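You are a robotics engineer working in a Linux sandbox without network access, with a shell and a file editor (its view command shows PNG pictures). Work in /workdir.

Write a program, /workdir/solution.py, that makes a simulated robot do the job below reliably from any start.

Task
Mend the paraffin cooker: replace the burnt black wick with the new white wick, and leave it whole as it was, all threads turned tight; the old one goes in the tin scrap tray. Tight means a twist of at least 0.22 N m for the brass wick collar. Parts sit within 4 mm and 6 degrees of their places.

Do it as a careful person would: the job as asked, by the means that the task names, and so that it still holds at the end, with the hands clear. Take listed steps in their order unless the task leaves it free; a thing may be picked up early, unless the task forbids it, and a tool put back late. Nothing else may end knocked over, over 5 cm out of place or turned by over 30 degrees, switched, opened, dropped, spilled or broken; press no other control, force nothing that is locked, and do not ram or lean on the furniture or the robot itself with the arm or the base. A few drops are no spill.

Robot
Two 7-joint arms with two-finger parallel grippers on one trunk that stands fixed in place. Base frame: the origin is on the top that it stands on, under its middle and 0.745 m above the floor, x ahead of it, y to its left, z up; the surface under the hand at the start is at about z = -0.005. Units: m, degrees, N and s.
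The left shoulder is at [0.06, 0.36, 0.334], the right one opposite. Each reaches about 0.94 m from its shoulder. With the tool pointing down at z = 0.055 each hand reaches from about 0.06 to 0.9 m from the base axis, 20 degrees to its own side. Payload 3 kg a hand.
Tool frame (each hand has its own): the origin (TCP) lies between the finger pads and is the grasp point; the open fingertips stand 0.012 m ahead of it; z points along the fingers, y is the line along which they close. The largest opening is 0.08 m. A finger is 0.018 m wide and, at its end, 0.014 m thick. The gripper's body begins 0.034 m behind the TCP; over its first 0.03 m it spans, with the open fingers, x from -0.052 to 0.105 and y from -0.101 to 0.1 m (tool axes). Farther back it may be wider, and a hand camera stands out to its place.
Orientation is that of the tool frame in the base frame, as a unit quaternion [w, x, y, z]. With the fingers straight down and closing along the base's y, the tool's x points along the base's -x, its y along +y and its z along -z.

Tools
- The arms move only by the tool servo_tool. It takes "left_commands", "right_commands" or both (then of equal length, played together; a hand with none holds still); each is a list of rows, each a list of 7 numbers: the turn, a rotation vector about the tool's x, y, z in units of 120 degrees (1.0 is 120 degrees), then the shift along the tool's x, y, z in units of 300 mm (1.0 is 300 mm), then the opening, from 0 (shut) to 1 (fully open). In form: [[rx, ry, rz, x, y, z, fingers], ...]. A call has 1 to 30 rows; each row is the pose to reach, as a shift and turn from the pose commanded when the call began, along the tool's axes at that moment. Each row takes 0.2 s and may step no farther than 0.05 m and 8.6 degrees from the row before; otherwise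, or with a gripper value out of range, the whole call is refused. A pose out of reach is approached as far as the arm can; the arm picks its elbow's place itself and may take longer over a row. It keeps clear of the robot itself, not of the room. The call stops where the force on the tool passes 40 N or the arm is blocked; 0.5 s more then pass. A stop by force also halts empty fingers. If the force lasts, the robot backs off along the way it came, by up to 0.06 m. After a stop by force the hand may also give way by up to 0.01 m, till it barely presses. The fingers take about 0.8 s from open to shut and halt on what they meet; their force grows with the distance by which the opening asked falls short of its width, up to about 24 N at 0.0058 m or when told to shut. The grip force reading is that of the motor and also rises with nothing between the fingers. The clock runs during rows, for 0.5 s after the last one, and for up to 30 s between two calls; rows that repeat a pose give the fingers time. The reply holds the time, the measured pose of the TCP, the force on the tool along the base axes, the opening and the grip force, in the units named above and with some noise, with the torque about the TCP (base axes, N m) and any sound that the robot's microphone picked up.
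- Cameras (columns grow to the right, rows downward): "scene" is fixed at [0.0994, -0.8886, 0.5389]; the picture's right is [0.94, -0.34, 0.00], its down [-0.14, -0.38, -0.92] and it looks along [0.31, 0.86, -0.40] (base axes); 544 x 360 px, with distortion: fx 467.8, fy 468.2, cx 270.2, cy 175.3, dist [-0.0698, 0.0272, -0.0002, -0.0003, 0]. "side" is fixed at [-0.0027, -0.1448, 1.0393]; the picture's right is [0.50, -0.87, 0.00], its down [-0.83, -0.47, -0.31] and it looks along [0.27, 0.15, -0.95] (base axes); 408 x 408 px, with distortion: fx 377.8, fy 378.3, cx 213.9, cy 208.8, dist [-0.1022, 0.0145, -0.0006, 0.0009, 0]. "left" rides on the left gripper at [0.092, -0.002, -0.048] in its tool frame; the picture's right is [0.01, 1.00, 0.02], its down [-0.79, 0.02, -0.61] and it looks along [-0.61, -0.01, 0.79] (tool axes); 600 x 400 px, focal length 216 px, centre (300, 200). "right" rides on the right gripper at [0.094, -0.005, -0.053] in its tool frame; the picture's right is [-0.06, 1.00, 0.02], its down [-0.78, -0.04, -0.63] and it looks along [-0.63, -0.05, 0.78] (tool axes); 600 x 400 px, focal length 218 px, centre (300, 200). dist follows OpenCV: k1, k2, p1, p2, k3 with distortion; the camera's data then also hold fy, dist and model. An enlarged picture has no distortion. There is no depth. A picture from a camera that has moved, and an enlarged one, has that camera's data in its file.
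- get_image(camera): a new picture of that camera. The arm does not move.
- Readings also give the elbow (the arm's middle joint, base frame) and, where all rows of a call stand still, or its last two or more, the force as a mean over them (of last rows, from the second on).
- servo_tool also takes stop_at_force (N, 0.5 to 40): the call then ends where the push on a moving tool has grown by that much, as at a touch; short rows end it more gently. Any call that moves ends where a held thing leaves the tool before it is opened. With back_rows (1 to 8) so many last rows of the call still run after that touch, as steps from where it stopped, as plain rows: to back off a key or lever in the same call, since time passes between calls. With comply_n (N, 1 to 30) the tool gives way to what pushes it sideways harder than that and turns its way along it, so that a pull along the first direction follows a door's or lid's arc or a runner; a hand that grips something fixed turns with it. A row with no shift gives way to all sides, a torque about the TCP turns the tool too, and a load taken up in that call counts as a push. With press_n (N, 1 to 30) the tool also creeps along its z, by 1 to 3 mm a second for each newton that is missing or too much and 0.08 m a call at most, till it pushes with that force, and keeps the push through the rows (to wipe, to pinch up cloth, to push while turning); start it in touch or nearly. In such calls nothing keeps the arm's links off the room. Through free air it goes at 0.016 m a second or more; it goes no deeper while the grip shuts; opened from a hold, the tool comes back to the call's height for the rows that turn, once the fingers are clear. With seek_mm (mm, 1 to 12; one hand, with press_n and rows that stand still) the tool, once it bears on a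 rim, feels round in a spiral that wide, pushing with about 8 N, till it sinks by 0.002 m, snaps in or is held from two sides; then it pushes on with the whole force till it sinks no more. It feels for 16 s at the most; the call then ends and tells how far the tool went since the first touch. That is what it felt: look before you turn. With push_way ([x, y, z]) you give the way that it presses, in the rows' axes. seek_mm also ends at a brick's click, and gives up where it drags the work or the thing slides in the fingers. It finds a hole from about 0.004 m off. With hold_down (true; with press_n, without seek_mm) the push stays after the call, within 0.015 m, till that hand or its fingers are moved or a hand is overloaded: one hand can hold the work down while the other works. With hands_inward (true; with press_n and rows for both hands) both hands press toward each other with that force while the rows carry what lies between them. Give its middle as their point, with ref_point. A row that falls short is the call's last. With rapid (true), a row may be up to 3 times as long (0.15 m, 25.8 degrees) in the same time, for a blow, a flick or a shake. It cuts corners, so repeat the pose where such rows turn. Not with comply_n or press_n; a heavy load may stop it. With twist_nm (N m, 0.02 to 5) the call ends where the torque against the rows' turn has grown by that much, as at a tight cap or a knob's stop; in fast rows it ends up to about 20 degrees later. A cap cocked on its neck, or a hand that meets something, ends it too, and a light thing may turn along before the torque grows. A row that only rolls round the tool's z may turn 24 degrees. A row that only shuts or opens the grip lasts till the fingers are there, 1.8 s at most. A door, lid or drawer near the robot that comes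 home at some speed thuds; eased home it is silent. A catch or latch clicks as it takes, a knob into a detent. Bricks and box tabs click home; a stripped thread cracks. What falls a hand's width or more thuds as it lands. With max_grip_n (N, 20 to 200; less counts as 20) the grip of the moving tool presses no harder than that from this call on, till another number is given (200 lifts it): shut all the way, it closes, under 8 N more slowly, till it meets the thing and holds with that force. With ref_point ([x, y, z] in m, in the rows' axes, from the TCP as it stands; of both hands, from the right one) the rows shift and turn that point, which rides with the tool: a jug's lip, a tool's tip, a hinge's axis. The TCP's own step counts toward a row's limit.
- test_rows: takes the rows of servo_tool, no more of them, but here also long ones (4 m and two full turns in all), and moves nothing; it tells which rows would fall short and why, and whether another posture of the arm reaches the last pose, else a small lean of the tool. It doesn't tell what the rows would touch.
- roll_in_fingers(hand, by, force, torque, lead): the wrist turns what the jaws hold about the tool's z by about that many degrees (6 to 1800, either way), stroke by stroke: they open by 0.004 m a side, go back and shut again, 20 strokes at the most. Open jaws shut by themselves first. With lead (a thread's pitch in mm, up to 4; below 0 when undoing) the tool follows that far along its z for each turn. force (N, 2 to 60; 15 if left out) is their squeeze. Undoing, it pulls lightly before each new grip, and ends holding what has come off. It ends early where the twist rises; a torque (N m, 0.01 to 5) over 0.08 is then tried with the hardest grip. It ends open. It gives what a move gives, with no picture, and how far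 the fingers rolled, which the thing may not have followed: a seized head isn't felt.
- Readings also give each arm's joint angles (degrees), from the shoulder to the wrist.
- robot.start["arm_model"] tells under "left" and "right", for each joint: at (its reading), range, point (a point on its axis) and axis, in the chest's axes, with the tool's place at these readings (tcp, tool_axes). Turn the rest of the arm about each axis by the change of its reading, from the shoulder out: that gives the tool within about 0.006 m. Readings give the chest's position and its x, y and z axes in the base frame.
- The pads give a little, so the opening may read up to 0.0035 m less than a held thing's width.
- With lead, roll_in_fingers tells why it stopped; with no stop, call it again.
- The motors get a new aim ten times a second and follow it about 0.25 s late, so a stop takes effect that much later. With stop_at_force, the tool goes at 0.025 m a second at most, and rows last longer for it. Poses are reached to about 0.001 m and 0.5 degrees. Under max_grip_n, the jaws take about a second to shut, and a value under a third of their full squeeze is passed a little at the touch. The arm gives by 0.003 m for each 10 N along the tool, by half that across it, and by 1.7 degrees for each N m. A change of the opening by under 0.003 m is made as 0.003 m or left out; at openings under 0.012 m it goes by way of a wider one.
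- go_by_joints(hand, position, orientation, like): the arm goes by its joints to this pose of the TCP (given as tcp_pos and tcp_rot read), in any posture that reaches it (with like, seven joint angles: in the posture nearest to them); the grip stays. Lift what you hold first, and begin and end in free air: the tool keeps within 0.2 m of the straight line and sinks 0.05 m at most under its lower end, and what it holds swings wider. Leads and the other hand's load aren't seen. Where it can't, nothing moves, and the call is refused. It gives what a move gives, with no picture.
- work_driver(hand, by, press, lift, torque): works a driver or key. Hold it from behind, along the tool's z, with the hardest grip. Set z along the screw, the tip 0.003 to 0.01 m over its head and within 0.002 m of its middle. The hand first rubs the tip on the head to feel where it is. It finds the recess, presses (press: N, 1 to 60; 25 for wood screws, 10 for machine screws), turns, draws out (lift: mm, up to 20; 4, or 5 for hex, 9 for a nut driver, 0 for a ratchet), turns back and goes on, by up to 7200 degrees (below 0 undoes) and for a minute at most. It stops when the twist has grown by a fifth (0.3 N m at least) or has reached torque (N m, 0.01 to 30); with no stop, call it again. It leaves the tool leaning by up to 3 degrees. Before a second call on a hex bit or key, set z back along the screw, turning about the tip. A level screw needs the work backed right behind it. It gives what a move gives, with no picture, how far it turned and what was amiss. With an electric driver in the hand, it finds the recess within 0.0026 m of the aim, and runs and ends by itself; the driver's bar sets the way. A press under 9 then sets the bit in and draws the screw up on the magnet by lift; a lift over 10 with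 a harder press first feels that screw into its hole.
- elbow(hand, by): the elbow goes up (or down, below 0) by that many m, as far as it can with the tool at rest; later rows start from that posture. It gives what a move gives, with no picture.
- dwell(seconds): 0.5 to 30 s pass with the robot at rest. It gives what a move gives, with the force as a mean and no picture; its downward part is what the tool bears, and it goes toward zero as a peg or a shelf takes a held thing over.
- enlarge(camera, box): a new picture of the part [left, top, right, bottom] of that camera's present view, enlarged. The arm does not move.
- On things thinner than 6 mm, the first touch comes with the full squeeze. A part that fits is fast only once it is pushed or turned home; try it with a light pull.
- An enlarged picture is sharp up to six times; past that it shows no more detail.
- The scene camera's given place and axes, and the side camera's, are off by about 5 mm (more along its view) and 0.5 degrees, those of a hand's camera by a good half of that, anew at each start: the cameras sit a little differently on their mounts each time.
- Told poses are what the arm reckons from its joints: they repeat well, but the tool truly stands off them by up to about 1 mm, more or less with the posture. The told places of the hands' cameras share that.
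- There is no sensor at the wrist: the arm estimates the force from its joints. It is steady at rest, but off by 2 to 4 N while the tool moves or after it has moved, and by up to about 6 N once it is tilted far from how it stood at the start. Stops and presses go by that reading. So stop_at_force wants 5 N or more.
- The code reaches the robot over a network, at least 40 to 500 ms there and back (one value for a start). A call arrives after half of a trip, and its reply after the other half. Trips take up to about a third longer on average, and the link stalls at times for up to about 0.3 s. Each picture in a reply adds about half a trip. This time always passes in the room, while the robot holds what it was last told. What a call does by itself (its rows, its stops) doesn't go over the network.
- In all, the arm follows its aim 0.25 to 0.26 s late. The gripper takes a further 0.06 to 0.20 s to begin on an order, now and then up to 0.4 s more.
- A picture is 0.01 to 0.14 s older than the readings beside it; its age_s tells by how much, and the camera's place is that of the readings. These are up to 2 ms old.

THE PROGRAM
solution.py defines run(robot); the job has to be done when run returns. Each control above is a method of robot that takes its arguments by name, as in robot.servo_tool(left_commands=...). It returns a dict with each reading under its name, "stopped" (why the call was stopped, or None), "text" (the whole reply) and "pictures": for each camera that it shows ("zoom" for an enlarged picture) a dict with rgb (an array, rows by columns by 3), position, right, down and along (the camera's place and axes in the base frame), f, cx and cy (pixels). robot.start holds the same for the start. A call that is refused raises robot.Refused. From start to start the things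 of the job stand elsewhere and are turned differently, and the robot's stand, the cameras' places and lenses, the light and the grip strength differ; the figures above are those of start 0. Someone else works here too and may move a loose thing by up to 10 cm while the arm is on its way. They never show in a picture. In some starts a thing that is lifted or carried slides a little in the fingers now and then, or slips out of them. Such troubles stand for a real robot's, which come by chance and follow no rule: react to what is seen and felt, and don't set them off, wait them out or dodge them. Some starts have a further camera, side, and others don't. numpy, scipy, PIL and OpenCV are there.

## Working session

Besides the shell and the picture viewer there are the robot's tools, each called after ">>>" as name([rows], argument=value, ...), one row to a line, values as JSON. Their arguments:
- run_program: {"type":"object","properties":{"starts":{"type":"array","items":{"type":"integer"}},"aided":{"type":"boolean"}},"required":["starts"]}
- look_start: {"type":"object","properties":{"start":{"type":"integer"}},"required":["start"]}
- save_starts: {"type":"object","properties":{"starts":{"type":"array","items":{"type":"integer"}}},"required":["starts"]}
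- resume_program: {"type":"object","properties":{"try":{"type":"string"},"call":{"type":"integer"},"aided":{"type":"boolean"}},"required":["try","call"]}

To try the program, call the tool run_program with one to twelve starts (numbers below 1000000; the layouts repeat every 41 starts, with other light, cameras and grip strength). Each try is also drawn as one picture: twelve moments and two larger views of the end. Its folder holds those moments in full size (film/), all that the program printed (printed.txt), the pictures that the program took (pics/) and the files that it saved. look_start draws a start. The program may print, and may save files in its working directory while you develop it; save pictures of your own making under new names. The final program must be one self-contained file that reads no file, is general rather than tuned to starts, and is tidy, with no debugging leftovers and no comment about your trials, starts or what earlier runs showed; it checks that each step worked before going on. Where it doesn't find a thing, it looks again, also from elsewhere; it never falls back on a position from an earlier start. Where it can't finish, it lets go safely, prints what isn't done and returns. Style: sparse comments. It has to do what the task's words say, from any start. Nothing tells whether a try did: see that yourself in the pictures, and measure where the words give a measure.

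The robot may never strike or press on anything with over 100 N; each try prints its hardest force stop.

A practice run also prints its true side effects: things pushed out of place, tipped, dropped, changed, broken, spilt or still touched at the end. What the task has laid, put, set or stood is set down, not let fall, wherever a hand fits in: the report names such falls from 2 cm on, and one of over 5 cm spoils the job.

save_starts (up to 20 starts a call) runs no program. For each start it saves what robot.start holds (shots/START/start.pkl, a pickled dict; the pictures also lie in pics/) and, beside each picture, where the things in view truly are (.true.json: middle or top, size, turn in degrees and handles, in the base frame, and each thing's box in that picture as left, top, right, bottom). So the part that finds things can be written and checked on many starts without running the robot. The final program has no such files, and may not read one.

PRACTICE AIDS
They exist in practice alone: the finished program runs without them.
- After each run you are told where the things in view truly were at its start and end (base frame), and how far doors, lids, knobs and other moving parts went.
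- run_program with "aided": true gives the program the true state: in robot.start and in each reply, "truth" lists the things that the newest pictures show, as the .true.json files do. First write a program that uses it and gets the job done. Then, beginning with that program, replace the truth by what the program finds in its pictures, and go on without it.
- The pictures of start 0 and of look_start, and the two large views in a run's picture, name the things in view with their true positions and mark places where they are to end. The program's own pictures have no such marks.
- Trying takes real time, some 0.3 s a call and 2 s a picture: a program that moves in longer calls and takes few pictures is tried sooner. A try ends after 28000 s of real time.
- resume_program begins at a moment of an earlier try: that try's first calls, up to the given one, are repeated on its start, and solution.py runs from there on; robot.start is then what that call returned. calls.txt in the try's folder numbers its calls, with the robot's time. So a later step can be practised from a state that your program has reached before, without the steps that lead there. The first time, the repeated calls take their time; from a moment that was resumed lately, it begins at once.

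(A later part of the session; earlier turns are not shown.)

```bash
cd /workdir && cat > tr.py <<'E'
import json,glob,pickle
def truth(s):
    T={}
    for f in glob.glob(f'/workdir/shots/{s}/pics/*.true.json'):
        for t in json.load(open(f))['things']: T[t['name']]=t
    return T
def start(s): return pickle.load(open(f'/workdir/shots/{s}/start.pkl','rb'))
E
python3 -c "
from tr import *
names=set()
for s in range(40):
    T=truth(s); names|=set(T); S=start(s)
    g=lambda n:(T[n].get('centre',T[n].get('top')),T[n]['yaw']) if n in T else None
    print(s,g('green paraffin cooker tank'),'W',g('new white wick'),T['new white wick']['tilt'],'T',g('tin scrap tray'),'L',g('paraffin cooker leaflet'), list(S['pictures']))
print(names)
for s in range(40):
    T=truth(s)
    print(s,[(n.split()[-1],T[n]['size'],T[n].get('foot_top_z')) for n in sorted(T) if 'leaflet' not in n and 'tray' not in n])
"
```

```text
0 ([0.291, -0.125, 0.038], -78.0) W ([0.286, 0.036, 0.009], -73.0) 0 T ([0.171, 0.137, -0.002], -115.0) L ([0.546, -0.186, 0.13], -100.0) ['scene', 'right', 'left', 'side']
1 ([0.259, -0.116, 0.047], -108.0) W ([0.313, 0.091, 0.016], 103.0) 0 T ([0.397, 0.199, 0.011], -105.0) L ([0.595, -0.017, 0.125], -92.0) ['scene', 'right', 'left', 'side']
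2 ([0.306, -0.185, 0.041], -109.0) W ([0.137, 0.073, 0.01], 161.0) 0 T ([0.268, 0.127, -0.002], 148.0) L ([0.583, -0.155, 0.122], -93.0) ['scene', 'right', 'left', 'side']
3 ([0.29, -0.195, 0.035], -68.0) W ([0.262, 0.042, 0.006], 79.0) 0 T ([0.225, 0.203, -0.006], -48.0) L ([0.574, -0.036, 0.125], -85.0) ['scene', 'right', 'left', 'side']
4 ([0.258, -0.122, 0.042], -120.0) W ([0.301, 0.199, 0.012], -23.0) 0 T None L ([0.609, -0.1, 0.14], -70.0) ['scene', 'right', 'left', 'side']
5 ([0.267, -0.235, 0.044], -66.0) W ([0.173, -0.005, 0.014], 95.0) 0 T ([0.159, 0.161, 0.002], -93.0) L ([0.6, -0.13, 0.134], -98.0) ['scene', 'right', 'left', 'side']
6 ([0.216, -0.08, 0.037], -85.0) W ([0.35, 0.149, 0.008], 45.0) 0 T ([0.31, 0.3, -0.003], -107.0) L ([0.596, -0.066, 0.125], -85.0) ['scene', 'right', 'left', 'side']
7 ([0.218, -0.173, 0.035], -100.0) W ([0.151, 0.04, 0.006], -38.0) 0 T ([0.263, 0.145, -0.005], 88.0) L ([0.49, -0.19, 0.116], -96.0) ['scene', 'right', 'left', 'side']
8 ([0.229, -0.183, 0.038], -118.0) W ([0.257, -0.011, 0.009], -33.0) 0 T ([0.291, 0.097, 0.006], -114.0) L ([0.6, -0.157, 0.137], -85.0) ['scene', 'right', 'left', 'side']
9 ([0.244, -0.105, 0.04], -106.0) W ([0.342, 0.132, 0.008], -139.0) 0 T ([0.27, 0.311, -0.005], -83.0) L ([0.592, -0.028, 0.12], -89.0) ['scene', 'right', 'left', 'side']
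10 ([0.291, -0.173, 0.043], -107.0) W ([0.186, 0.03, 0.014], -54.0) 0 T ([0.367, 0.089, 0.01], -72.0) L ([0.608, -0.095, 0.133], -97.0) ['scene', 'right', 'left', 'side']
11 ([0.19, -0.155, 0.037], -109.0) W ([0.098, 0.042, 0.006], 27.0) 0 T ([0.22, 0.058, -0.006], 85.0) L ([0.438, -0.143, 0.133], -92.0) ['scene', 'right', 'left', 'side']
12 ([0.233, -0.123, 0.043], -133.0) W ([0.202, 0.195, 0.012], -163.0) 0 T ([0.354, 0.156, 0.009], -91.0) L ([0.576, -0.164, 0.136], -83.0) ['scene', 'right', 'left', 'side']
13 ([0.336, -0.103, 0.044], -84.0) W ([0.37, 0.122, 0.013], 93.0) 0 T ([0.156, 0.129, 0.0], -104.0) L ([0.619, -0.227, 0.134], -77.0) ['scene', 'right', 'left', 'side']
14 ([0.32, -0.199, 0.048], -95.0) W ([0.124, -0.008, 0.016], -105.0) 0 T ([0.259, 0.128, 0.012], 169.0) L ([0.588, -0.16, 0.137], -85.0) ['scene', 'right', 'left', 'side']
15 ([0.396, -0.217, 0.04], -131.0) W ([0.332, -0.001, 0.011], -94.0) 0 T ([0.329, 0.154, 0.008], -68.0) L ([0.654, -0.105, 0.123], -91.0) ['scene', 'right', 'left', 'side']
16 ([0.217, -0.144, 0.041], -123.0) W ([0.114, 0.162, 0.01], -103.0) 0 T ([0.239, 0.222, -0.003], -115.0) L ([0.498, -0.011, 0.137], -97.0) ['scene', 'right', 'left', 'side']
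17 ([0.271, -0.194, 0.04], -70.0) W ([0.186, 0.003, 0.011], 82.0) 0 T ([0.134, 0.098, 0.0], -78.0) L ([0.578, -0.101, 0.128], -80.0) ['scene', 'right', 'left', 'side']
18 ([0.352, -0.123, 0.043], -99.0) W ([0.339, 0.099, 0.013], -29.0) 0 T ([0.177, 0.126, 0.001], 158.0) L ([0.621, -0.012, 0.137], -83.0) ['scene', 'right', 'left', 'side']
19 ([0.167, -0.146, 0.035], -88.0) W ([0.223, 0.102, 0.006], 125.0) 0 T ([0.185, 0.262, -0.005], -75.0) L ([0.503, -0.239, 0.127], -79.0) ['scene', 'right', 'left', 'side']
20 ([0.324, -0.193, 0.044], -113.0) W ([0.397, 0.001, 0.015], 59.0) 0 T None L ([0.583, -0.106, 0.133], -93.0) ['scene', 'right', 'left', 'side']
21 ([0.184, 0.159, 0.036], -10.0) W ([0.235, 0.47, 0.007], -146.0) 0 T ([0.16, 0.572, 0.004], -119.0) L ([0.532, 0.364, 0.121], -80.0) ['scene', 'right', 'left', 'side']
22 ([0.239, -0.147, 0.04], -70.0) W ([0.233, 0.123, 0.01], 177.0) 0 T ([0.384, 0.143, 0.007], -135.0) L ([0.471, -0.214, 0.138], -95.0) ['scene', 'right', 'left', 'side']
23 ([0.225, -0.116, 0.037], -85.0) W ([0.175, 0.052, 0.007], -142.0) 0 T ([0.26, 0.096, 0.004], -70.0) L ([0.488, -0.246, 0.118], -89.0) ['scene', 'right', 'left', 'side']
24 ([0.208, -0.176, 0.035], -69.0) W ([0.192, 0.125, 0.006], -112.0) 0 T ([0.287, 0.231, -0.006], -99.0) L ([0.524, -0.079, 0.127], -99.0) ['scene', 'right', 'left', 'side']
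25 ([0.253, -0.113, 0.04], -120.0) W ([0.282, 0.192, 0.009], -68.0) 0 T ([0.156, 0.158, -0.004], -26.0) L ([0.555, -0.001, 0.124], -92.0) ['scene', 'right', 'left', 'side']
26 ([0.202, -0.154, 0.042], -98.0) W ([0.18, 0.042, 0.012], -67.0) 0 T ([0.235, 0.163, 0.001], 11.0) L ([0.567, -0.027, 0.122], -73.0) ['scene', 'right', 'left', 'side']
27 ([0.295, -0.097, 0.04], -98.0) W ([0.286, 0.055, 0.011], 23.0) 0 T ([0.33, 0.2, 0.008], 72.0) L ([0.598, 0.035, 0.127], -70.0) ['scene', 'right', 'left', 'side']
28 ([0.268, -0.196, 0.043], -131.0) W ([0.366, 0.102, 0.014], -21.0) 0 T ([0.25, 0.2, 0.002], -116.0) L ([0.602, -0.144, 0.137], -97.0) ['scene', 'right', 'left', 'side']
29 ([0.346, -0.136, 0.043], -100.0) W ([0.182, -0.019, 0.013], -86.0) 0 T ([0.163, 0.189, 0.001], 36.0) L ([0.583, -0.168, 0.135], -95.0) ['scene', 'right', 'left', 'side']
30 ([0.235, -0.14, 0.04], -87.0) W ([0.216, 0.049, 0.008], 158.0) 0 T ([0.272, 0.171, -0.005], -175.0) L ([0.544, -0.057, 0.12], -80.0) ['scene', 'right', 'left', 'side']
31 ([0.331, -0.178, 0.046], -97.0) W ([0.235, 0.03, 0.015], -63.0) 0 T ([0.366, 0.185, 0.003], -27.0) L ([0.66, 0.002, 0.142], -80.0) ['scene', 'right', 'left', 'side']
32 ([0.255, -0.135, 0.04], -90.0) W ([0.218, 0.196, 0.008], 148.0) 0 T ([0.381, 0.103, 0.004], 149.0) L ([0.559, -0.216, 0.115], -96.0) ['scene', 'right', 'left', 'side']
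33 ([0.301, -0.154, 0.041], -61.0) W ([0.23, 0.071, 0.011], -78.0) 0 T ([0.332, 0.249, -0.001], -111.0) L ([0.612, -0.131, 0.132], -99.0) ['scene', 'right', 'left', 'side']
34 ([0.306, -0.19, 0.041], -129.0) W ([0.163, 0.022, 0.009], -170.0) 0 T ([0.359, 0.205, 0.004], -66.0) L ([0.662, -0.023, 0.134], -87.0) ['scene', 'right', 'left', 'side']
35 ([0.226, -0.192, 0.035], -99.0) W ([0.218, -0.025, 0.005], 170.0) 0 T ([0.098, 0.164, -0.006], -123.0) L ([0.559, -0.11, 0.127], -88.0) ['scene', 'right', 'left', 'side']
36 ([0.226, -0.095, 0.036], -91.0) W ([0.287, 0.25, 0.006], 18.0) 0 T ([0.164, 0.252, -0.006], -161.0) L ([0.545, -0.103, 0.113], -79.0) ['scene', 'right', 'left', 'side']
37 ([0.308, -0.205, 0.036], -69.0) W ([0.296, 0.029, 0.006], -18.0) 0 T ([0.362, 0.17, -0.006], 161.0) L ([0.59, -0.19, 0.115], -95.0) ['scene', 'right', 'left', 'side']
38 ([0.241, -0.183, 0.039], -103.0) W ([0.303, 0.072, 0.008], 148.0) 0 T ([0.313, 0.253, -0.004], -72.0) L ([0.569, -0.13, 0.135], -77.0) ['scene', 'right', 'left', 'side']
39 ([0.25, -0.183, 0.038], -148.0) W ([0.199, 0.113, 0.008], -99.0) 0 T ([0.277, 0.241, -0.004], -75.0) L ([0.601, 0.003, 0.13], -85.0) ['scene', 'right', 'left', 'side']
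{'new white wick', 'flame spreader', 'brass wick collar', 'tin scrap tray', 'green paraffin cooker tank', 'paraffin cooker leaflet', 'flanged outer sleeve', 'orange burner casing', 'black pot stand'}
0 [('stand', [0.183, 0.183, 0.132], [0.042, 0.173]), ('collar', [0.054, 0.054, 0.02], [0.045, 0.065]), ('spreader', [0.054, 0.054, 0.024], [0.129, 0.153]), ('sleeve', [0.08, 0.08, 0.069], [0.065, 0.134]), ('tank', [0.196, 0.196, 0.088], [-0.005, 0.082]), ('wick', [0.046, 0.046, 0.03], [-0.005, 0.024]), ('casing', [0.126, 0.074, 0.065], [0.068, 0.133])]
1 [('stand', [0.197, 0.197, 0.142], [0.051, 0.193]), ('collar', [0.059, 0.059, 0.021], [0.054, 0.076]), ('spreader', [0.058, 0.058, 0.026], [0.145, 0.171]), ('sleeve', [0.087, 0.087, 0.075], [0.076, 0.15]), ('tank', [0.211, 0.211, 0.095], [0.0, 0.094]), ('wick', [0.05, 0.05, 0.032], [0.0, 0.032]), ('casing', [0.136, 0.08, 0.07], [0.079, 0.149])]
2 [('stand', [0.192, 0.192, 0.139], [0.044, 0.183]), ('collar', [0.057, 0.057, 0.021], [0.048, 0.069]), ('spreader', [0.057, 0.057, 0.026], [0.136, 0.162]), ('sleeve', [0.084, 0.084, 0.073], [0.069, 0.141]), ('tank', [0.206, 0.206, 0.092], [-0.005, 0.087]), ('wick', [0.048, 0.048, 0.031], [-0.005, 0.026]), ('casing', [0.133, 0.078, 0.069], [0.072, 0.14])]
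3 [('stand', [0.186, 0.186, 0.134], [0.038, 0.172]), ('collar', [0.055, 0.055, 0.02], [0.042, 0.062]), ('spreader', [0.055, 0.055, 0.025], [0.127, 0.152]), ('sleeve', [0.082, 0.082, 0.07], [0.062, 0.132]), ('tank', [0.199, 0.199, 0.089], [-0.01, 0.08]), ('wick', [0.047, 0.047, 0.03], [-0.01, 0.021]), ('casing', [0.128, 0.075, 0.066], [0.065, 0.131])]
4 [('stand', [0.187, 0.187, 0.135], [0.045, 0.18]), ('collar', [0.056, 0.056, 0.02], [0.049, 0.069]), ('spreader', [0.055, 0.055, 0.025], [0.134, 0.159]), ('sleeve', [0.082, 0.082, 0.071], [0.069, 0.139]), ('tank', [0.201, 0.201, 0.09], [-0.003, 0.086]), ('wick', [0.047, 0.047, 0.031], [-0.003, 0.027]), ('casing', [0.129, 0.076, 0.067], [0.072, 0.138])]
5 [('stand', [0.19, 0.19, 0.137], [0.047, 0.184]), ('collar', [0.057, 0.057, 0.02], [0.051, 0.071]), ('spreader', [0.056, 0.056, 0.025], [0.137, 0.163]), ('sleeve', [0.083, 0.083, 0.072], [0.071, 0.143]), ('tank', [0.203, 0.203, 0.091], [-0.002, 0.089]), ('wick', [0.048, 0.048, 0.031], [-0.002, 0.029]), ('casing', [0.131, 0.076, 0.068], [0.074, 0.142])]
6 [('stand', [0.183, 0.183, 0.132], [0.04, 0.172]), ('collar', [0.054, 0.054, 0.02], [0.044, 0.063]), ('spreader', [0.054, 0.054, 0.024], [0.127, 0.151]), ('sleeve', [0.08, 0.08, 0.069], [0.063, 0.132]), ('tank', [0.196, 0.196, 0.088], [-0.007, 0.08]), ('wick', [0.046, 0.046, 0.03], [-0.007, 0.023]), ('casing', [0.126, 0.074, 0.065], [0.066, 0.131])]
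7 [('stand', [0.183, 0.183, 0.132], [0.039, 0.171]), ('collar', [0.055, 0.055, 0.02], [0.042, 0.062]), ('spreader', [0.054, 0.054, 0.024], [0.126, 0.15]), ('sleeve', [0.08, 0.08, 0.069], [0.062, 0.131]), ('tank', [0.196, 0.196, 0.088], [-0.009, 0.079]), ('wick', [0.046, 0.046, 0.03], [-0.009, 0.021]), ('casing', [0.126, 0.074, 0.065], [0.065, 0.13])]
8 [('stand', [0.184, 0.184, 0.133], [0.042, 0.174]), ('collar', [0.055, 0.055, 0.02], [0.045, 0.065]), ('spreader', [0.055, 0.055, 0.024], [0.129, 0.154]), ('sleeve', [0.081, 0.081, 0.07], [0.065, 0.134]), ('tank', [0.197, 0.197, 0.088], [-0.006, 0.082]), ('wick', [0.046, 0.046, 0.03], [-0.006, 0.024]), ('casing', [0.127, 0.074, 0.066], [0.068, 0.133])]
9 [('stand', [0.206, 0.206, 0.148], [0.044, 0.193]), ('collar', [0.061, 0.061, 0.022], [0.048, 0.07]), ('spreader', [0.061, 0.061, 0.027], [0.142, 0.17]), ('sleeve', [0.09, 0.09, 0.078], [0.07, 0.148]), ('tank', [0.221, 0.221, 0.099], [-0.009, 0.09]), ('wick', [0.052, 0.052, 0.034], [-0.009, 0.025]), ('casing', [0.142, 0.083, 0.074], [0.073, 0.147])]
10 [('stand', [0.185, 0.185, 0.133], [0.047, 0.18]), ('collar', [0.055, 0.055, 0.02], [0.05, 0.07]), ('spreader', [0.055, 0.055, 0.025], [0.135, 0.159]), ('sleeve', [0.081, 0.081, 0.07], [0.07, 0.14]), ('tank', [0.198, 0.198, 0.089], [-0.001, 0.087]), ('wick', [0.046, 0.046, 0.03], [-0.001, 0.029]), ('casing', [0.127, 0.075, 0.066], [0.073, 0.139])]
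11 [('stand', [0.196, 0.196, 0.141], [0.041, 0.182]), ('spreader', [0.058, 0.058, 0.026], [0.134, 0.16]), ('sleeve', [0.086, 0.086, 0.074], [0.066, 0.14]), ('tank', [0.21, 0.21, 0.094], [-0.01, 0.084]), ('wick', [0.049, 0.049, 0.032], [-0.01, 0.022]), ('casing', [0.135, 0.079, 0.07], [0.069, 0.139])]
12 [('stand', [0.195, 0.195, 0.141], [0.047, 0.188]), ('collar', [0.058, 0.058, 0.021], [0.051, 0.072]), ('spreader', [0.058, 0.058, 0.026], [0.14, 0.166]), ('sleeve', [0.086, 0.086, 0.074], [0.072, 0.145]), ('tank', [0.209, 0.209, 0.094], [-0.004, 0.09]), ('wick', [0.049, 0.049, 0.032], [-0.004, 0.028]), ('casing', [0.134, 0.079, 0.07], [0.075, 0.144])]
13 [('stand', [0.199, 0.199, 0.143], [0.048, 0.191]), ('collar', [0.059, 0.059, 0.021], [0.052, 0.073]), ('spreader', [0.059, 0.059, 0.026], [0.143, 0.169]), ('sleeve', [0.087, 0.087, 0.075], [0.073, 0.148]), ('tank', [0.213, 0.213, 0.095], [-0.003, 0.092]), ('wick', [0.05, 0.05, 0.032], [-0.003, 0.029]), ('casing', [0.137, 0.08, 0.071], [0.076, 0.147])]
14 [('stand', [0.204, 0.204, 0.147], [0.052, 0.199]), ('collar', [0.061, 0.061, 0.022], [0.056, 0.078]), ('spreader', [0.06, 0.06, 0.027], [0.149, 0.176]), ('sleeve', [0.089, 0.089, 0.077], [0.078, 0.155]), ('tank', [0.218, 0.218, 0.098], [0.0, 0.097]), ('wick', [0.051, 0.051, 0.033], [0.0, 0.033]), ('casing', [0.14, 0.082, 0.073], [0.081, 0.154])]
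15 [('stand', [0.183, 0.183, 0.132], [0.043, 0.175]), ('collar', [0.054, 0.054, 0.02], [0.047, 0.066]), ('spreader', [0.054, 0.054, 0.024], [0.13, 0.154]), ('sleeve', [0.08, 0.08, 0.069], [0.066, 0.135]), ('tank', [0.196, 0.196, 0.088], [-0.004, 0.083]), ('wick', [0.046, 0.046, 0.03], [-0.004, 0.026]), ('casing', [0.126, 0.074, 0.065], [0.069, 0.134])]
16 [('stand', [0.197, 0.197, 0.142], [0.045, 0.187]), ('collar', [0.059, 0.059, 0.021], [0.048, 0.07]), ('spreader', [0.058, 0.058, 0.026], [0.138, 0.165]), ('sleeve', [0.087, 0.087, 0.074], [0.07, 0.144]), ('tank', [0.211, 0.211, 0.095], [-0.006, 0.088]), ('wick', [0.05, 0.05, 0.032], [-0.006, 0.026]), ('casing', [0.136, 0.08, 0.07], [0.073, 0.143])]
17 [('stand', [0.182, 0.182, 0.131], [0.044, 0.175]), ('collar', [0.054, 0.054, 0.02], [0.047, 0.067]), ('spreader', [0.054, 0.054, 0.024], [0.131, 0.155]), ('sleeve', [0.08, 0.08, 0.069], [0.067, 0.136]), ('tank', [0.195, 0.195, 0.087], [-0.003, 0.084]), ('wick', [0.046, 0.046, 0.03], [-0.003, 0.026]), ('casing', [0.126, 0.074, 0.065], [0.07, 0.135])]
18 [('stand', [0.189, 0.189, 0.136], [0.046, 0.182]), ('collar', [0.056, 0.056, 0.02], [0.05, 0.07]), ('spreader', [0.056, 0.056, 0.025], [0.136, 0.161]), ('sleeve', [0.083, 0.083, 0.071], [0.07, 0.141]), ('tank', [0.202, 0.202, 0.09], [-0.002, 0.088]), ('wick', [0.047, 0.047, 0.031], [-0.002, 0.028]), ('casing', [0.13, 0.076, 0.067], [0.073, 0.14])]
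19 [('stand', [0.181, 0.181, 0.131], [0.038, 0.169]), ('collar', [0.054, 0.054, 0.019], [0.041, 0.061]), ('spreader', [0.054, 0.054, 0.024], [0.124, 0.148]), ('sleeve', [0.079, 0.079, 0.068], [0.061, 0.129]), ('tank', [0.194, 0.194, 0.087], [-0.009, 0.078]), ('wick', [0.045, 0.045, 0.03], [-0.009, 0.021]), ('casing', [0.125, 0.073, 0.065], [0.064, 0.128])]
20 [('stand', [0.185, 0.185, 0.133], [0.047, 0.18]), ('collar', [0.055, 0.055, 0.02], [0.051, 0.071]), ('spreader', [0.055, 0.055, 0.024], [0.135, 0.16]), ('sleeve', [0.081, 0.081, 0.07], [0.071, 0.14]), ('tank', [0.198, 0.198, 0.089], [0.0, 0.088]), ('wick', [0.046, 0.046, 0.03], [0.0, 0.03]), ('casing', [0.127, 0.074, 0.066], [0.073, 0.139])]
21 [('stand', [0.181, 0.181, 0.131], [0.039, 0.17]), ('collar', [0.054, 0.054, 0.019], [0.042, 0.062]), ('spreader', [0.054, 0.054, 0.024], [0.125, 0.149]), ('sleeve', [0.079, 0.079, 0.068], [0.062, 0.13]), ('tank', [0.194, 0.194, 0.087], [-0.008, 0.079]), ('wick', [0.045, 0.045, 0.03], [-0.008, 0.022]), ('casing', [0.125, 0.073, 0.065], [0.065, 0.129])]
22 [('stand', [0.185, 0.185, 0.133], [0.043, 0.176]), ('collar', [0.055, 0.055, 0.02], [0.047, 0.066]), ('spreader', [0.055, 0.055, 0.024], [0.131, 0.155]), ('sleeve', [0.081, 0.081, 0.07], [0.066, 0.136]), ('tank', [0.198, 0.198, 0.089], [-0.005, 0.084]), ('wick', [0.046, 0.046, 0.03], [-0.005, 0.025]), ('casing', [0.127, 0.074, 0.066], [0.069, 0.135])]
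23 [('stand', [0.186, 0.186, 0.134], [0.04, 0.175]), ('collar', [0.056, 0.056, 0.02], [0.044, 0.064]), ('spreader', [0.055, 0.055, 0.025], [0.129, 0.154]), ('sleeve', [0.082, 0.082, 0.07], [0.064, 0.134]), ('tank', [0.2, 0.2, 0.089], [-0.008, 0.082]), ('wick', [0.047, 0.047, 0.03], [-0.008, 0.023]), ('casing', [0.128, 0.075, 0.067], [0.067, 0.133])]
24 [('stand', [0.186, 0.186, 0.134], [0.038, 0.172]), ('collar', [0.055, 0.055, 0.02], [0.042, 0.062]), ('spreader', [0.055, 0.055, 0.025], [0.127, 0.152]), ('sleeve', [0.082, 0.082, 0.07], [0.062, 0.132]), ('tank', [0.199, 0.199, 0.089], [-0.01, 0.08]), ('wick', [0.047, 0.047, 0.03], [-0.01, 0.021]), ('casing', [0.128, 0.075, 0.066], [0.065, 0.131])]
25 [('stand', [0.196, 0.196, 0.141], [0.043, 0.184]), ('collar', [0.058, 0.058, 0.021], [0.047, 0.068]), ('spreader', [0.058, 0.058, 0.026], [0.137, 0.162]), ('sleeve', [0.086, 0.086, 0.074], [0.068, 0.142]), ('tank', [0.21, 0.21, 0.094], [-0.007, 0.087]), ('wick', [0.049, 0.049, 0.032], [-0.007, 0.025]), ('casing', [0.135, 0.079, 0.07], [0.071, 0.141])]
26 [('stand', [0.187, 0.187, 0.135], [0.045, 0.18]), ('collar', [0.056, 0.056, 0.02], [0.049, 0.069]), ('spreader', [0.055, 0.055, 0.025], [0.134, 0.159]), ('sleeve', [0.082, 0.082, 0.071], [0.069, 0.14]), ('tank', [0.201, 0.201, 0.09], [-0.003, 0.087]), ('wick', [0.047, 0.047, 0.031], [-0.003, 0.027]), ('casing', [0.129, 0.075, 0.067], [0.072, 0.139])]
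27 [('stand', [0.182, 0.182, 0.131], [0.043, 0.174]), ('collar', [0.054, 0.054, 0.019], [0.047, 0.066]), ('spreader', [0.054, 0.054, 0.024], [0.13, 0.154]), ('sleeve', [0.08, 0.08, 0.069], [0.066, 0.135]), ('tank', [0.195, 0.195, 0.087], [-0.004, 0.084]), ('wick', [0.046, 0.046, 0.03], [-0.004, 0.026]), ('casing', [0.125, 0.073, 0.065], [0.069, 0.134])]
28 [('stand', [0.184, 0.184, 0.132], [0.046, 0.179]), ('collar', [0.055, 0.055, 0.02], [0.05, 0.069]), ('spreader', [0.054, 0.054, 0.024], [0.134, 0.158]), ('sleeve', [0.081, 0.081, 0.069], [0.069, 0.139]), ('tank', [0.197, 0.197, 0.088], [-0.001, 0.087]), ('wick', [0.046, 0.046, 0.03], [-0.001, 0.029]), ('casing', [0.127, 0.074, 0.066], [0.072, 0.138])]
29 [('stand', [0.189, 0.189, 0.136], [0.046, 0.183]), ('collar', [0.056, 0.056, 0.02], [0.05, 0.07]), ('spreader', [0.056, 0.056, 0.025], [0.136, 0.162]), ('sleeve', [0.083, 0.083, 0.072], [0.07, 0.142]), ('tank', [0.203, 0.203, 0.091], [-0.003, 0.088]), ('wick', [0.048, 0.048, 0.031], [-0.003, 0.028]), ('casing', [0.13, 0.076, 0.068], [0.073, 0.141])]
30 [('stand', [0.205, 0.205, 0.147], [0.044, 0.191]), ('collar', [0.061, 0.061, 0.022], [0.048, 0.07]), ('spreader', [0.061, 0.061, 0.027], [0.141, 0.168]), ('sleeve', [0.09, 0.09, 0.077], [0.07, 0.147]), ('tank', [0.219, 0.219, 0.098], [-0.009, 0.089]), ('wick', [0.051, 0.051, 0.033], [-0.009, 0.024]), ('casing', [0.141, 0.082, 0.073], [0.073, 0.146])]
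31 [('stand', [0.193, 0.193, 0.139], [0.049, 0.188]), ('collar', [0.058, 0.058, 0.021], [0.053, 0.074]), ('spreader', [0.057, 0.057, 0.026], [0.141, 0.167]), ('sleeve', [0.085, 0.085, 0.073], [0.074, 0.147]), ('tank', [0.207, 0.207, 0.093], [-0.001, 0.092]), ('wick', [0.048, 0.048, 0.032], [-0.001, 0.031]), ('casing', [0.133, 0.078, 0.069], [0.077, 0.146])]
32 [('stand', [0.201, 0.201, 0.145], [0.044, 0.189]), ('collar', [0.06, 0.06, 0.022], [0.048, 0.069]), ('spreader', [0.059, 0.059, 0.027], [0.139, 0.166]), ('sleeve', [0.088, 0.088, 0.076], [0.069, 0.145]), ('tank', [0.215, 0.215, 0.096], [-0.008, 0.088]), ('wick', [0.05, 0.05, 0.033], [-0.008, 0.025]), ('casing', [0.138, 0.081, 0.072], [0.072, 0.144])]
33 [('stand', [0.188, 0.188, 0.136], [0.044, 0.18]), ('collar', [0.056, 0.056, 0.02], [0.048, 0.068]), ('spreader', [0.056, 0.056, 0.025], [0.134, 0.159]), ('sleeve', [0.083, 0.083, 0.071], [0.068, 0.139]), ('tank', [0.201, 0.201, 0.09], [-0.004, 0.086]), ('wick', [0.047, 0.047, 0.031], [-0.004, 0.026]), ('casing', [0.13, 0.076, 0.067], [0.071, 0.138])]
34 [('stand', [0.205, 0.205, 0.148], [0.045, 0.193]), ('collar', [0.061, 0.061, 0.022], [0.049, 0.071]), ('spreader', [0.061, 0.061, 0.027], [0.142, 0.17]), ('sleeve', [0.09, 0.09, 0.077], [0.071, 0.148]), ('tank', [0.219, 0.219, 0.098], [-0.008, 0.09]), ('wick', [0.051, 0.051, 0.033], [-0.008, 0.025]), ('casing', [0.141, 0.083, 0.073], [0.074, 0.147])]
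35 [('stand', [0.184, 0.184, 0.133], [0.038, 0.171]), ('spreader', [0.054, 0.054, 0.024], [0.126, 0.15]), ('sleeve', [0.081, 0.081, 0.07], [0.061, 0.131]), ('tank', [0.197, 0.197, 0.088], [-0.01, 0.079]), ('wick', [0.046, 0.046, 0.03], [-0.01, 0.02]), ('casing', [0.127, 0.074, 0.066], [0.064, 0.13])]
36 [('stand', [0.192, 0.192, 0.138], [0.04, 0.178]), ('collar', [0.057, 0.057, 0.021], [0.044, 0.064]), ('spreader', [0.057, 0.057, 0.025], [0.131, 0.157]), ('sleeve', [0.084, 0.084, 0.072], [0.064, 0.137]), ('tank', [0.206, 0.206, 0.092], [-0.01, 0.082]), ('wick', [0.048, 0.048, 0.031], [-0.01, 0.022]), ('casing', [0.132, 0.077, 0.069], [0.067, 0.136])]
37 [('stand', [0.19, 0.19, 0.137], [0.04, 0.177]), ('collar', [0.057, 0.057, 0.02], [0.043, 0.064]), ('spreader', [0.056, 0.056, 0.025], [0.13, 0.155]), ('sleeve', [0.083, 0.083, 0.072], [0.064, 0.136]), ('tank', [0.204, 0.204, 0.091], [-0.009, 0.082]), ('wick', [0.048, 0.048, 0.031], [-0.009, 0.022]), ('casing', [0.131, 0.077, 0.068], [0.067, 0.135])]
38 [('stand', [0.196, 0.196, 0.141], [0.043, 0.184]), ('collar', [0.058, 0.058, 0.021], [0.047, 0.068]), ('spreader', [0.058, 0.058, 0.026], [0.136, 0.162]), ('sleeve', [0.086, 0.086, 0.074], [0.068, 0.142]), ('tank', [0.21, 0.21, 0.094], [-0.008, 0.086]), ('wick', [0.049, 0.049, 0.032], [-0.008, 0.024]), ('casing', [0.135, 0.079, 0.07], [0.071, 0.141])]
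39 [('stand', [0.19, 0.19, 0.137], [0.042, 0.179]), ('collar', [0.057, 0.057, 0.02], [0.045, 0.066]), ('spreader', [0.056, 0.056, 0.025], [0.132, 0.157]), ('sleeve', [0.083, 0.083, 0.072], [0.066, 0.137]), ('tank', [0.203, 0.203, 0.091], [-0.007, 0.084]), ('wick', [0.048, 0.048, 0.031], [-0.007, 0.024]), ('casing', [0.131, 0.077, 0.068], [0.069, 0.136])]
```

```bash
cd /workdir && mkdir -p v && python3 -c "
from tr import *
import cv2,numpy as np
ims=[start(s)['pictures']['scene']['rgb'] for s in range(12)]
ims=[cv2.resize(i,(544,360)) for i in ims]
cv2.imwrite('v/scenes.png',np.vstack([np.hstack(ims[i*3:i*3+3]) for i in range(4)])[...,::-1])
ims=[start(s)['pictures']['side']['rgb'] for s in range(12)]
ims=[cv2.resize(i,(408,408)) for i in ims]
cv2.imwrite('v/sides.png',np.vstack([np.hstack(ims[i*4:i*4+4]) for i in range(3)])[...,::-1])
for s in range(40):
  S=start(s);print(s,S['left_tcp_pos'],S['right_tcp_pos'],[(p['position'].round(2).tolist(),p['rgb'].shape[:2],p['f']) for c,p in S['pictures'].items() if c in('scene','side')],S['pictures']['left']['f'],S['pictures']['left']['rgb'].shape)
"
```

```text
0 [0.4818, 0.0584, 0.3675] [0.4535, -0.3993, 0.3503] [([0.1, -0.89, 0.54], (360, 544), 467.8), ([-0.0, -0.14, 1.04], (408, 408), 377.8)] 216.1 (400, 600, 3)
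1 [0.547, 0.1258, 0.3304] [0.531, -0.3938, 0.3994] [([-0.17, -1.18, 0.51], (360, 544), 477.2), ([0.35, -0.76, 0.77], (408, 408), 388.2)] 198.5 (400, 600, 3)
2 [0.5573, -0.0484, 0.3556] [0.3678, -0.3791, 0.3715] [([0.18, -0.9, 0.33], (360, 544), 463.2), ([-0.12, -0.82, 1.02], (408, 408), 520.3)] 217.2 (400, 600, 3)
3 [0.5556, -0.0678, 0.3458] [0.4606, -0.5231, 0.3645] [([-0.0, -0.98, 0.39], (360, 544), 472.5), ([-0.12, 0.31, 0.89], (408, 408), 337.4)] 200.9 (400, 600, 3)
4 [0.5737, 0.0898, 0.3462] [0.5062, -0.2987, 0.3359] [([0.09, -0.8, 0.47], (360, 544), 454.1), ([-0.24, 0.3, 0.9], (408, 408), 505.0)] 238.8 (400, 600, 3)
5 [0.4784, -0.0791, 0.3954] [0.4532, -0.5028, 0.3029] [([0.81, 0.49, 0.43], (360, 544), 430.8), ([-0.56, -1.3, 1.1], (408, 408), 505.0)] 241.0 (400, 600, 3)
6 [0.622, 0.1311, 0.3261] [0.4601, -0.254, 0.3508] [([0.4, -1.11, 0.42], (360, 544), 463.2), ([-0.09, -1.26, 1.0], (408, 408), 525.5)] 208.5 (400, 600, 3)
7 [0.5667, -0.0073, 0.3104] [0.3437, -0.5076, 0.3548] [([0.24, -0.96, 0.51], (360, 544), 477.2), ([-0.21, 0.42, 0.63], (408, 408), 414.4)] 227.0 (400, 600, 3)
8 [0.485, -0.0131, 0.332] [0.4817, -0.5021, 0.3153] [([0.58, -0.95, 0.37], (360, 544), 458.6), ([-0.3, 0.28, 0.72], (408, 408), 463.0)] 220.6 (400, 600, 3)
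9 [0.6257, 0.1622, 0.3634] [0.5886, -0.3195, 0.3376] [([0.1, -0.78, 0.56], (360, 544), 454.1), ([0.54, 0.69, 0.74], (408, 408), 423.9)] 206.2 (400, 600, 3)
10 [0.5744, -0.0048, 0.2895] [0.3798, -0.4065, 0.3202] [([0.22, -1.24, 0.44], (360, 544), 458.6), ([-0.06, -0.55, 0.77], (408, 408), 515.2)] 222.2 (400, 600, 3)
11 [0.5542, -0.0104, 0.3127] [0.3681, -0.5614, 0.2954] [([-0.03, 0.2, 0.88], (360, 544), 336.8), ([0.64, -0.51, 0.88], (408, 408), 495.1)] 231.8 (400, 600, 3)
12 [0.5197, 0.0077, 0.3679] [0.4596, -0.4415, 0.2934] [([-0.27, 0.46, 0.54], (360, 544), 410.7), ([0.09, -0.68, 0.8], (408, 408), 421.0)] 194.4 (400, 600, 3)
13 [0.4796, 0.0728, 0.3989] [0.552, -0.3877, 0.3684] [([-0.5, 0.36, 0.48], (360, 544), 453.0), ([0.26, -0.81, 0.79], (408, 408), 416.2)] 210.7 (400, 600, 3)
14 [0.4851, -0.0024, 0.3286] [0.4402, -0.5078, 0.3231] [([0.17, -0.95, 0.53], (360, 544), 482.0), ([-0.21, 0.29, 0.79], (408, 408), 440.6)] 236.0 (400, 600, 3)
15 [0.5559, 0.0518, 0.3385] [0.4282, -0.463, 0.3415] [([-0.17, -1.16, 0.53], (360, 544), 467.8), ([-0.02, 0.26, 0.87], (408, 408), 378.8)] 233.0 (400, 600, 3)
16 [0.4847, -0.0165, 0.3005] [0.411, -0.4801, 0.3136] [([0.24, -1.3, 0.5], (360, 544), 454.1), ([-0.12, -0.22, 1.03], (408, 408), 407.4)] 206.6 (400, 600, 3)
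17 [0.5461, -0.0584, 0.3162] [0.3945, -0.4409, 0.2953] [([-0.36, 0.42, 0.42], (360, 544), 381.3), ([-0.39, 0.44, 1.04], (408, 408), 500.0)] 229.5 (400, 600, 3)
18 [0.6031, 0.1248, 0.3243] [0.44, -0.3464, 0.3185] [([-0.35, 0.46, 0.37], (360, 544), 403.0), ([0.89, -0.46, 1.16], (408, 408), 515.2)] 225.2 (400, 600, 3)
19 [0.574, -0.0147, 0.2946] [0.3793, -0.4113, 0.3491] [([0.56, -0.8, 0.53], (360, 544), 458.6), ([-0.26, 0.45, 0.73], (408, 408), 406.3)] 206.3 (400, 600, 3)
20 [0.5535, 0.0215, 0.3441] [0.5006, -0.4566, 0.35] [([0.32, -0.94, 0.51], (360, 544), 472.5), ([-0.2, 0.41, 0.78], (408, 408), 396.3)] 214.1 (400, 600, 3)
21 [0.4226, 0.5216, 0.3486] [0.5469, 0.1109, 0.296] [([0.2, -0.46, 0.49], (360, 544), 463.2), ([0.35, -1.06, 0.96], (408, 408), 525.5)] 239.1 (400, 600, 3)
22 [0.4839, 0.0382, 0.3869] [0.5101, -0.4542, 0.2994] [([0.15, -1.29, 0.52], (360, 544), 482.0), ([-0.15, 0.41, 0.78], (408, 408), 520.3)] 208.8 (400, 600, 3)
23 [0.5437, 0.0285, 0.3349] [0.4182, -0.4779, 0.2826] [([0.52, -1.66, 0.64], (360, 544), 467.8), ([-0.23, 0.31, 0.67], (408, 408), 431.2)] 246.3 (400, 600, 3)
24 [0.4818, -0.0568, 0.376] [0.4403, -0.4983, 0.2989] [([-0.49, -0.59, 0.48], (360, 544), 433.5), ([-0.1, -0.21, 1.04], (408, 408), 453.0)] 213.4 (400, 600, 3)
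25 [0.5775, 0.1102, 0.3294] [0.4131, -0.4107, 0.3869] [([0.33, -0.93, 0.41], (360, 544), 463.2), ([-0.06, -0.08, 1.02], (408, 408), 405.7)] 197.2 (400, 600, 3)
26 [0.6222, -0.0279, 0.3543] [0.375, -0.5572, 0.2946] [([-0.35, 0.41, 0.39], (360, 544), 381.9), ([-0.47, 0.28, 1.07], (408, 408), 505.0)] 195.8 (400, 600, 3)
27 [0.6049, 0.095, 0.2938] [0.4392, -0.3124, 0.3582] [([0.03, -1.1, 0.49], (360, 544), 486.8), ([0.11, -0.55, 0.77], (408, 408), 403.3)] 234.5 (400, 600, 3)
28 [0.5512, -0.0968, 0.3196] [0.4223, -0.5104, 0.3232] [([0.36, -0.97, 0.42], (360, 544), 463.2), ([-0.06, -0.68, 0.82], (408, 408), 434.2)] 239.7 (400, 600, 3)
29 [0.5966, 0.0366, 0.3811] [0.4949, -0.3932, 0.3542] [([0.5, -0.85, 0.53], (360, 544), 477.8), ([-0.5, -1.21, 1.11], (408, 408), 515.2)] 216.8 (400, 600, 3)
30 [0.547, -0.0005, 0.3495] [0.4342, -0.3572, 0.2994] [([-0.36, 0.41, 0.37], (360, 544), 437.2), ([0.31, 0.53, 0.74], (408, 408), 363.7)] 199.5 (400, 600, 3)
31 [0.5488, -0.0301, 0.3842] [0.4852, -0.4387, 0.3551] [([-0.0, -1.61, 0.64], (360, 544), 467.8), ([-0.22, 0.27, 0.75], (408, 408), 418.3)] 210.1 (400, 600, 3)
32 [0.6039, 0.032, 0.2963] [0.4421, -0.4169, 0.3159] [([0.05, -0.84, 0.47], (360, 544), 472.5), ([0.84, -0.3, 0.81], (408, 408), 432.2)] 198.3 (400, 600, 3)
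33 [0.599, 0.1063, 0.3839] [0.4248, -0.411, 0.3529] [([-0.01, -0.83, 0.34], (360, 544), 463.2), ([0.42, 0.54, 0.83], (408, 408), 433.1)] 232.7 (400, 600, 3)
34 [0.4853, 0.0057, 0.3152] [0.4466, -0.4304, 0.3404] [([-0.6, -2.6, 0.59], (360, 544), 486.8), ([0.12, -0.78, 0.67], (408, 408), 452.0)] 201.6 (400, 600, 3)
35 [0.48, -0.0686, 0.3807] [0.376, -0.4647, 0.3664] [([0.04, -0.22, 1.07], (360, 544), 472.5), ([-0.28, 0.27, 0.86], (408, 408), 367.6)] 237.7 (400, 600, 3)
36 [0.6035, 0.1395, 0.3611] [0.5188, -0.327, 0.2849] [([0.12, -0.83, 0.46], (360, 544), 454.1), ([0.35, 0.67, 0.73], (408, 408), 375.9)] 203.7 (400, 600, 3)
37 [0.5565, -0.0626, 0.3314] [0.3671, -0.4582, 0.3482] [([-0.07, -0.84, 0.38], (360, 544), 458.6), ([0.7, -0.63, 0.73], (408, 408), 450.8)] 211.3 (400, 600, 3)
38 [0.4856, -0.0076, 0.3661] [0.4126, -0.4797, 0.3113] [([0.18, -1.28, 0.51], (360, 544), 463.2), ([1.0, -0.49, 1.1], (408, 408), 510.1)] 242.1 (400, 600, 3)
39 [0.6008, -0.0528, 0.3189] [0.4036, -0.3795, 0.3287] [([0.53, -0.85, 0.32], (360, 544), 458.6), ([0.01, -0.68, 0.68], (408, 408), 370.6)] 234.5 (400, 600, 3)
```

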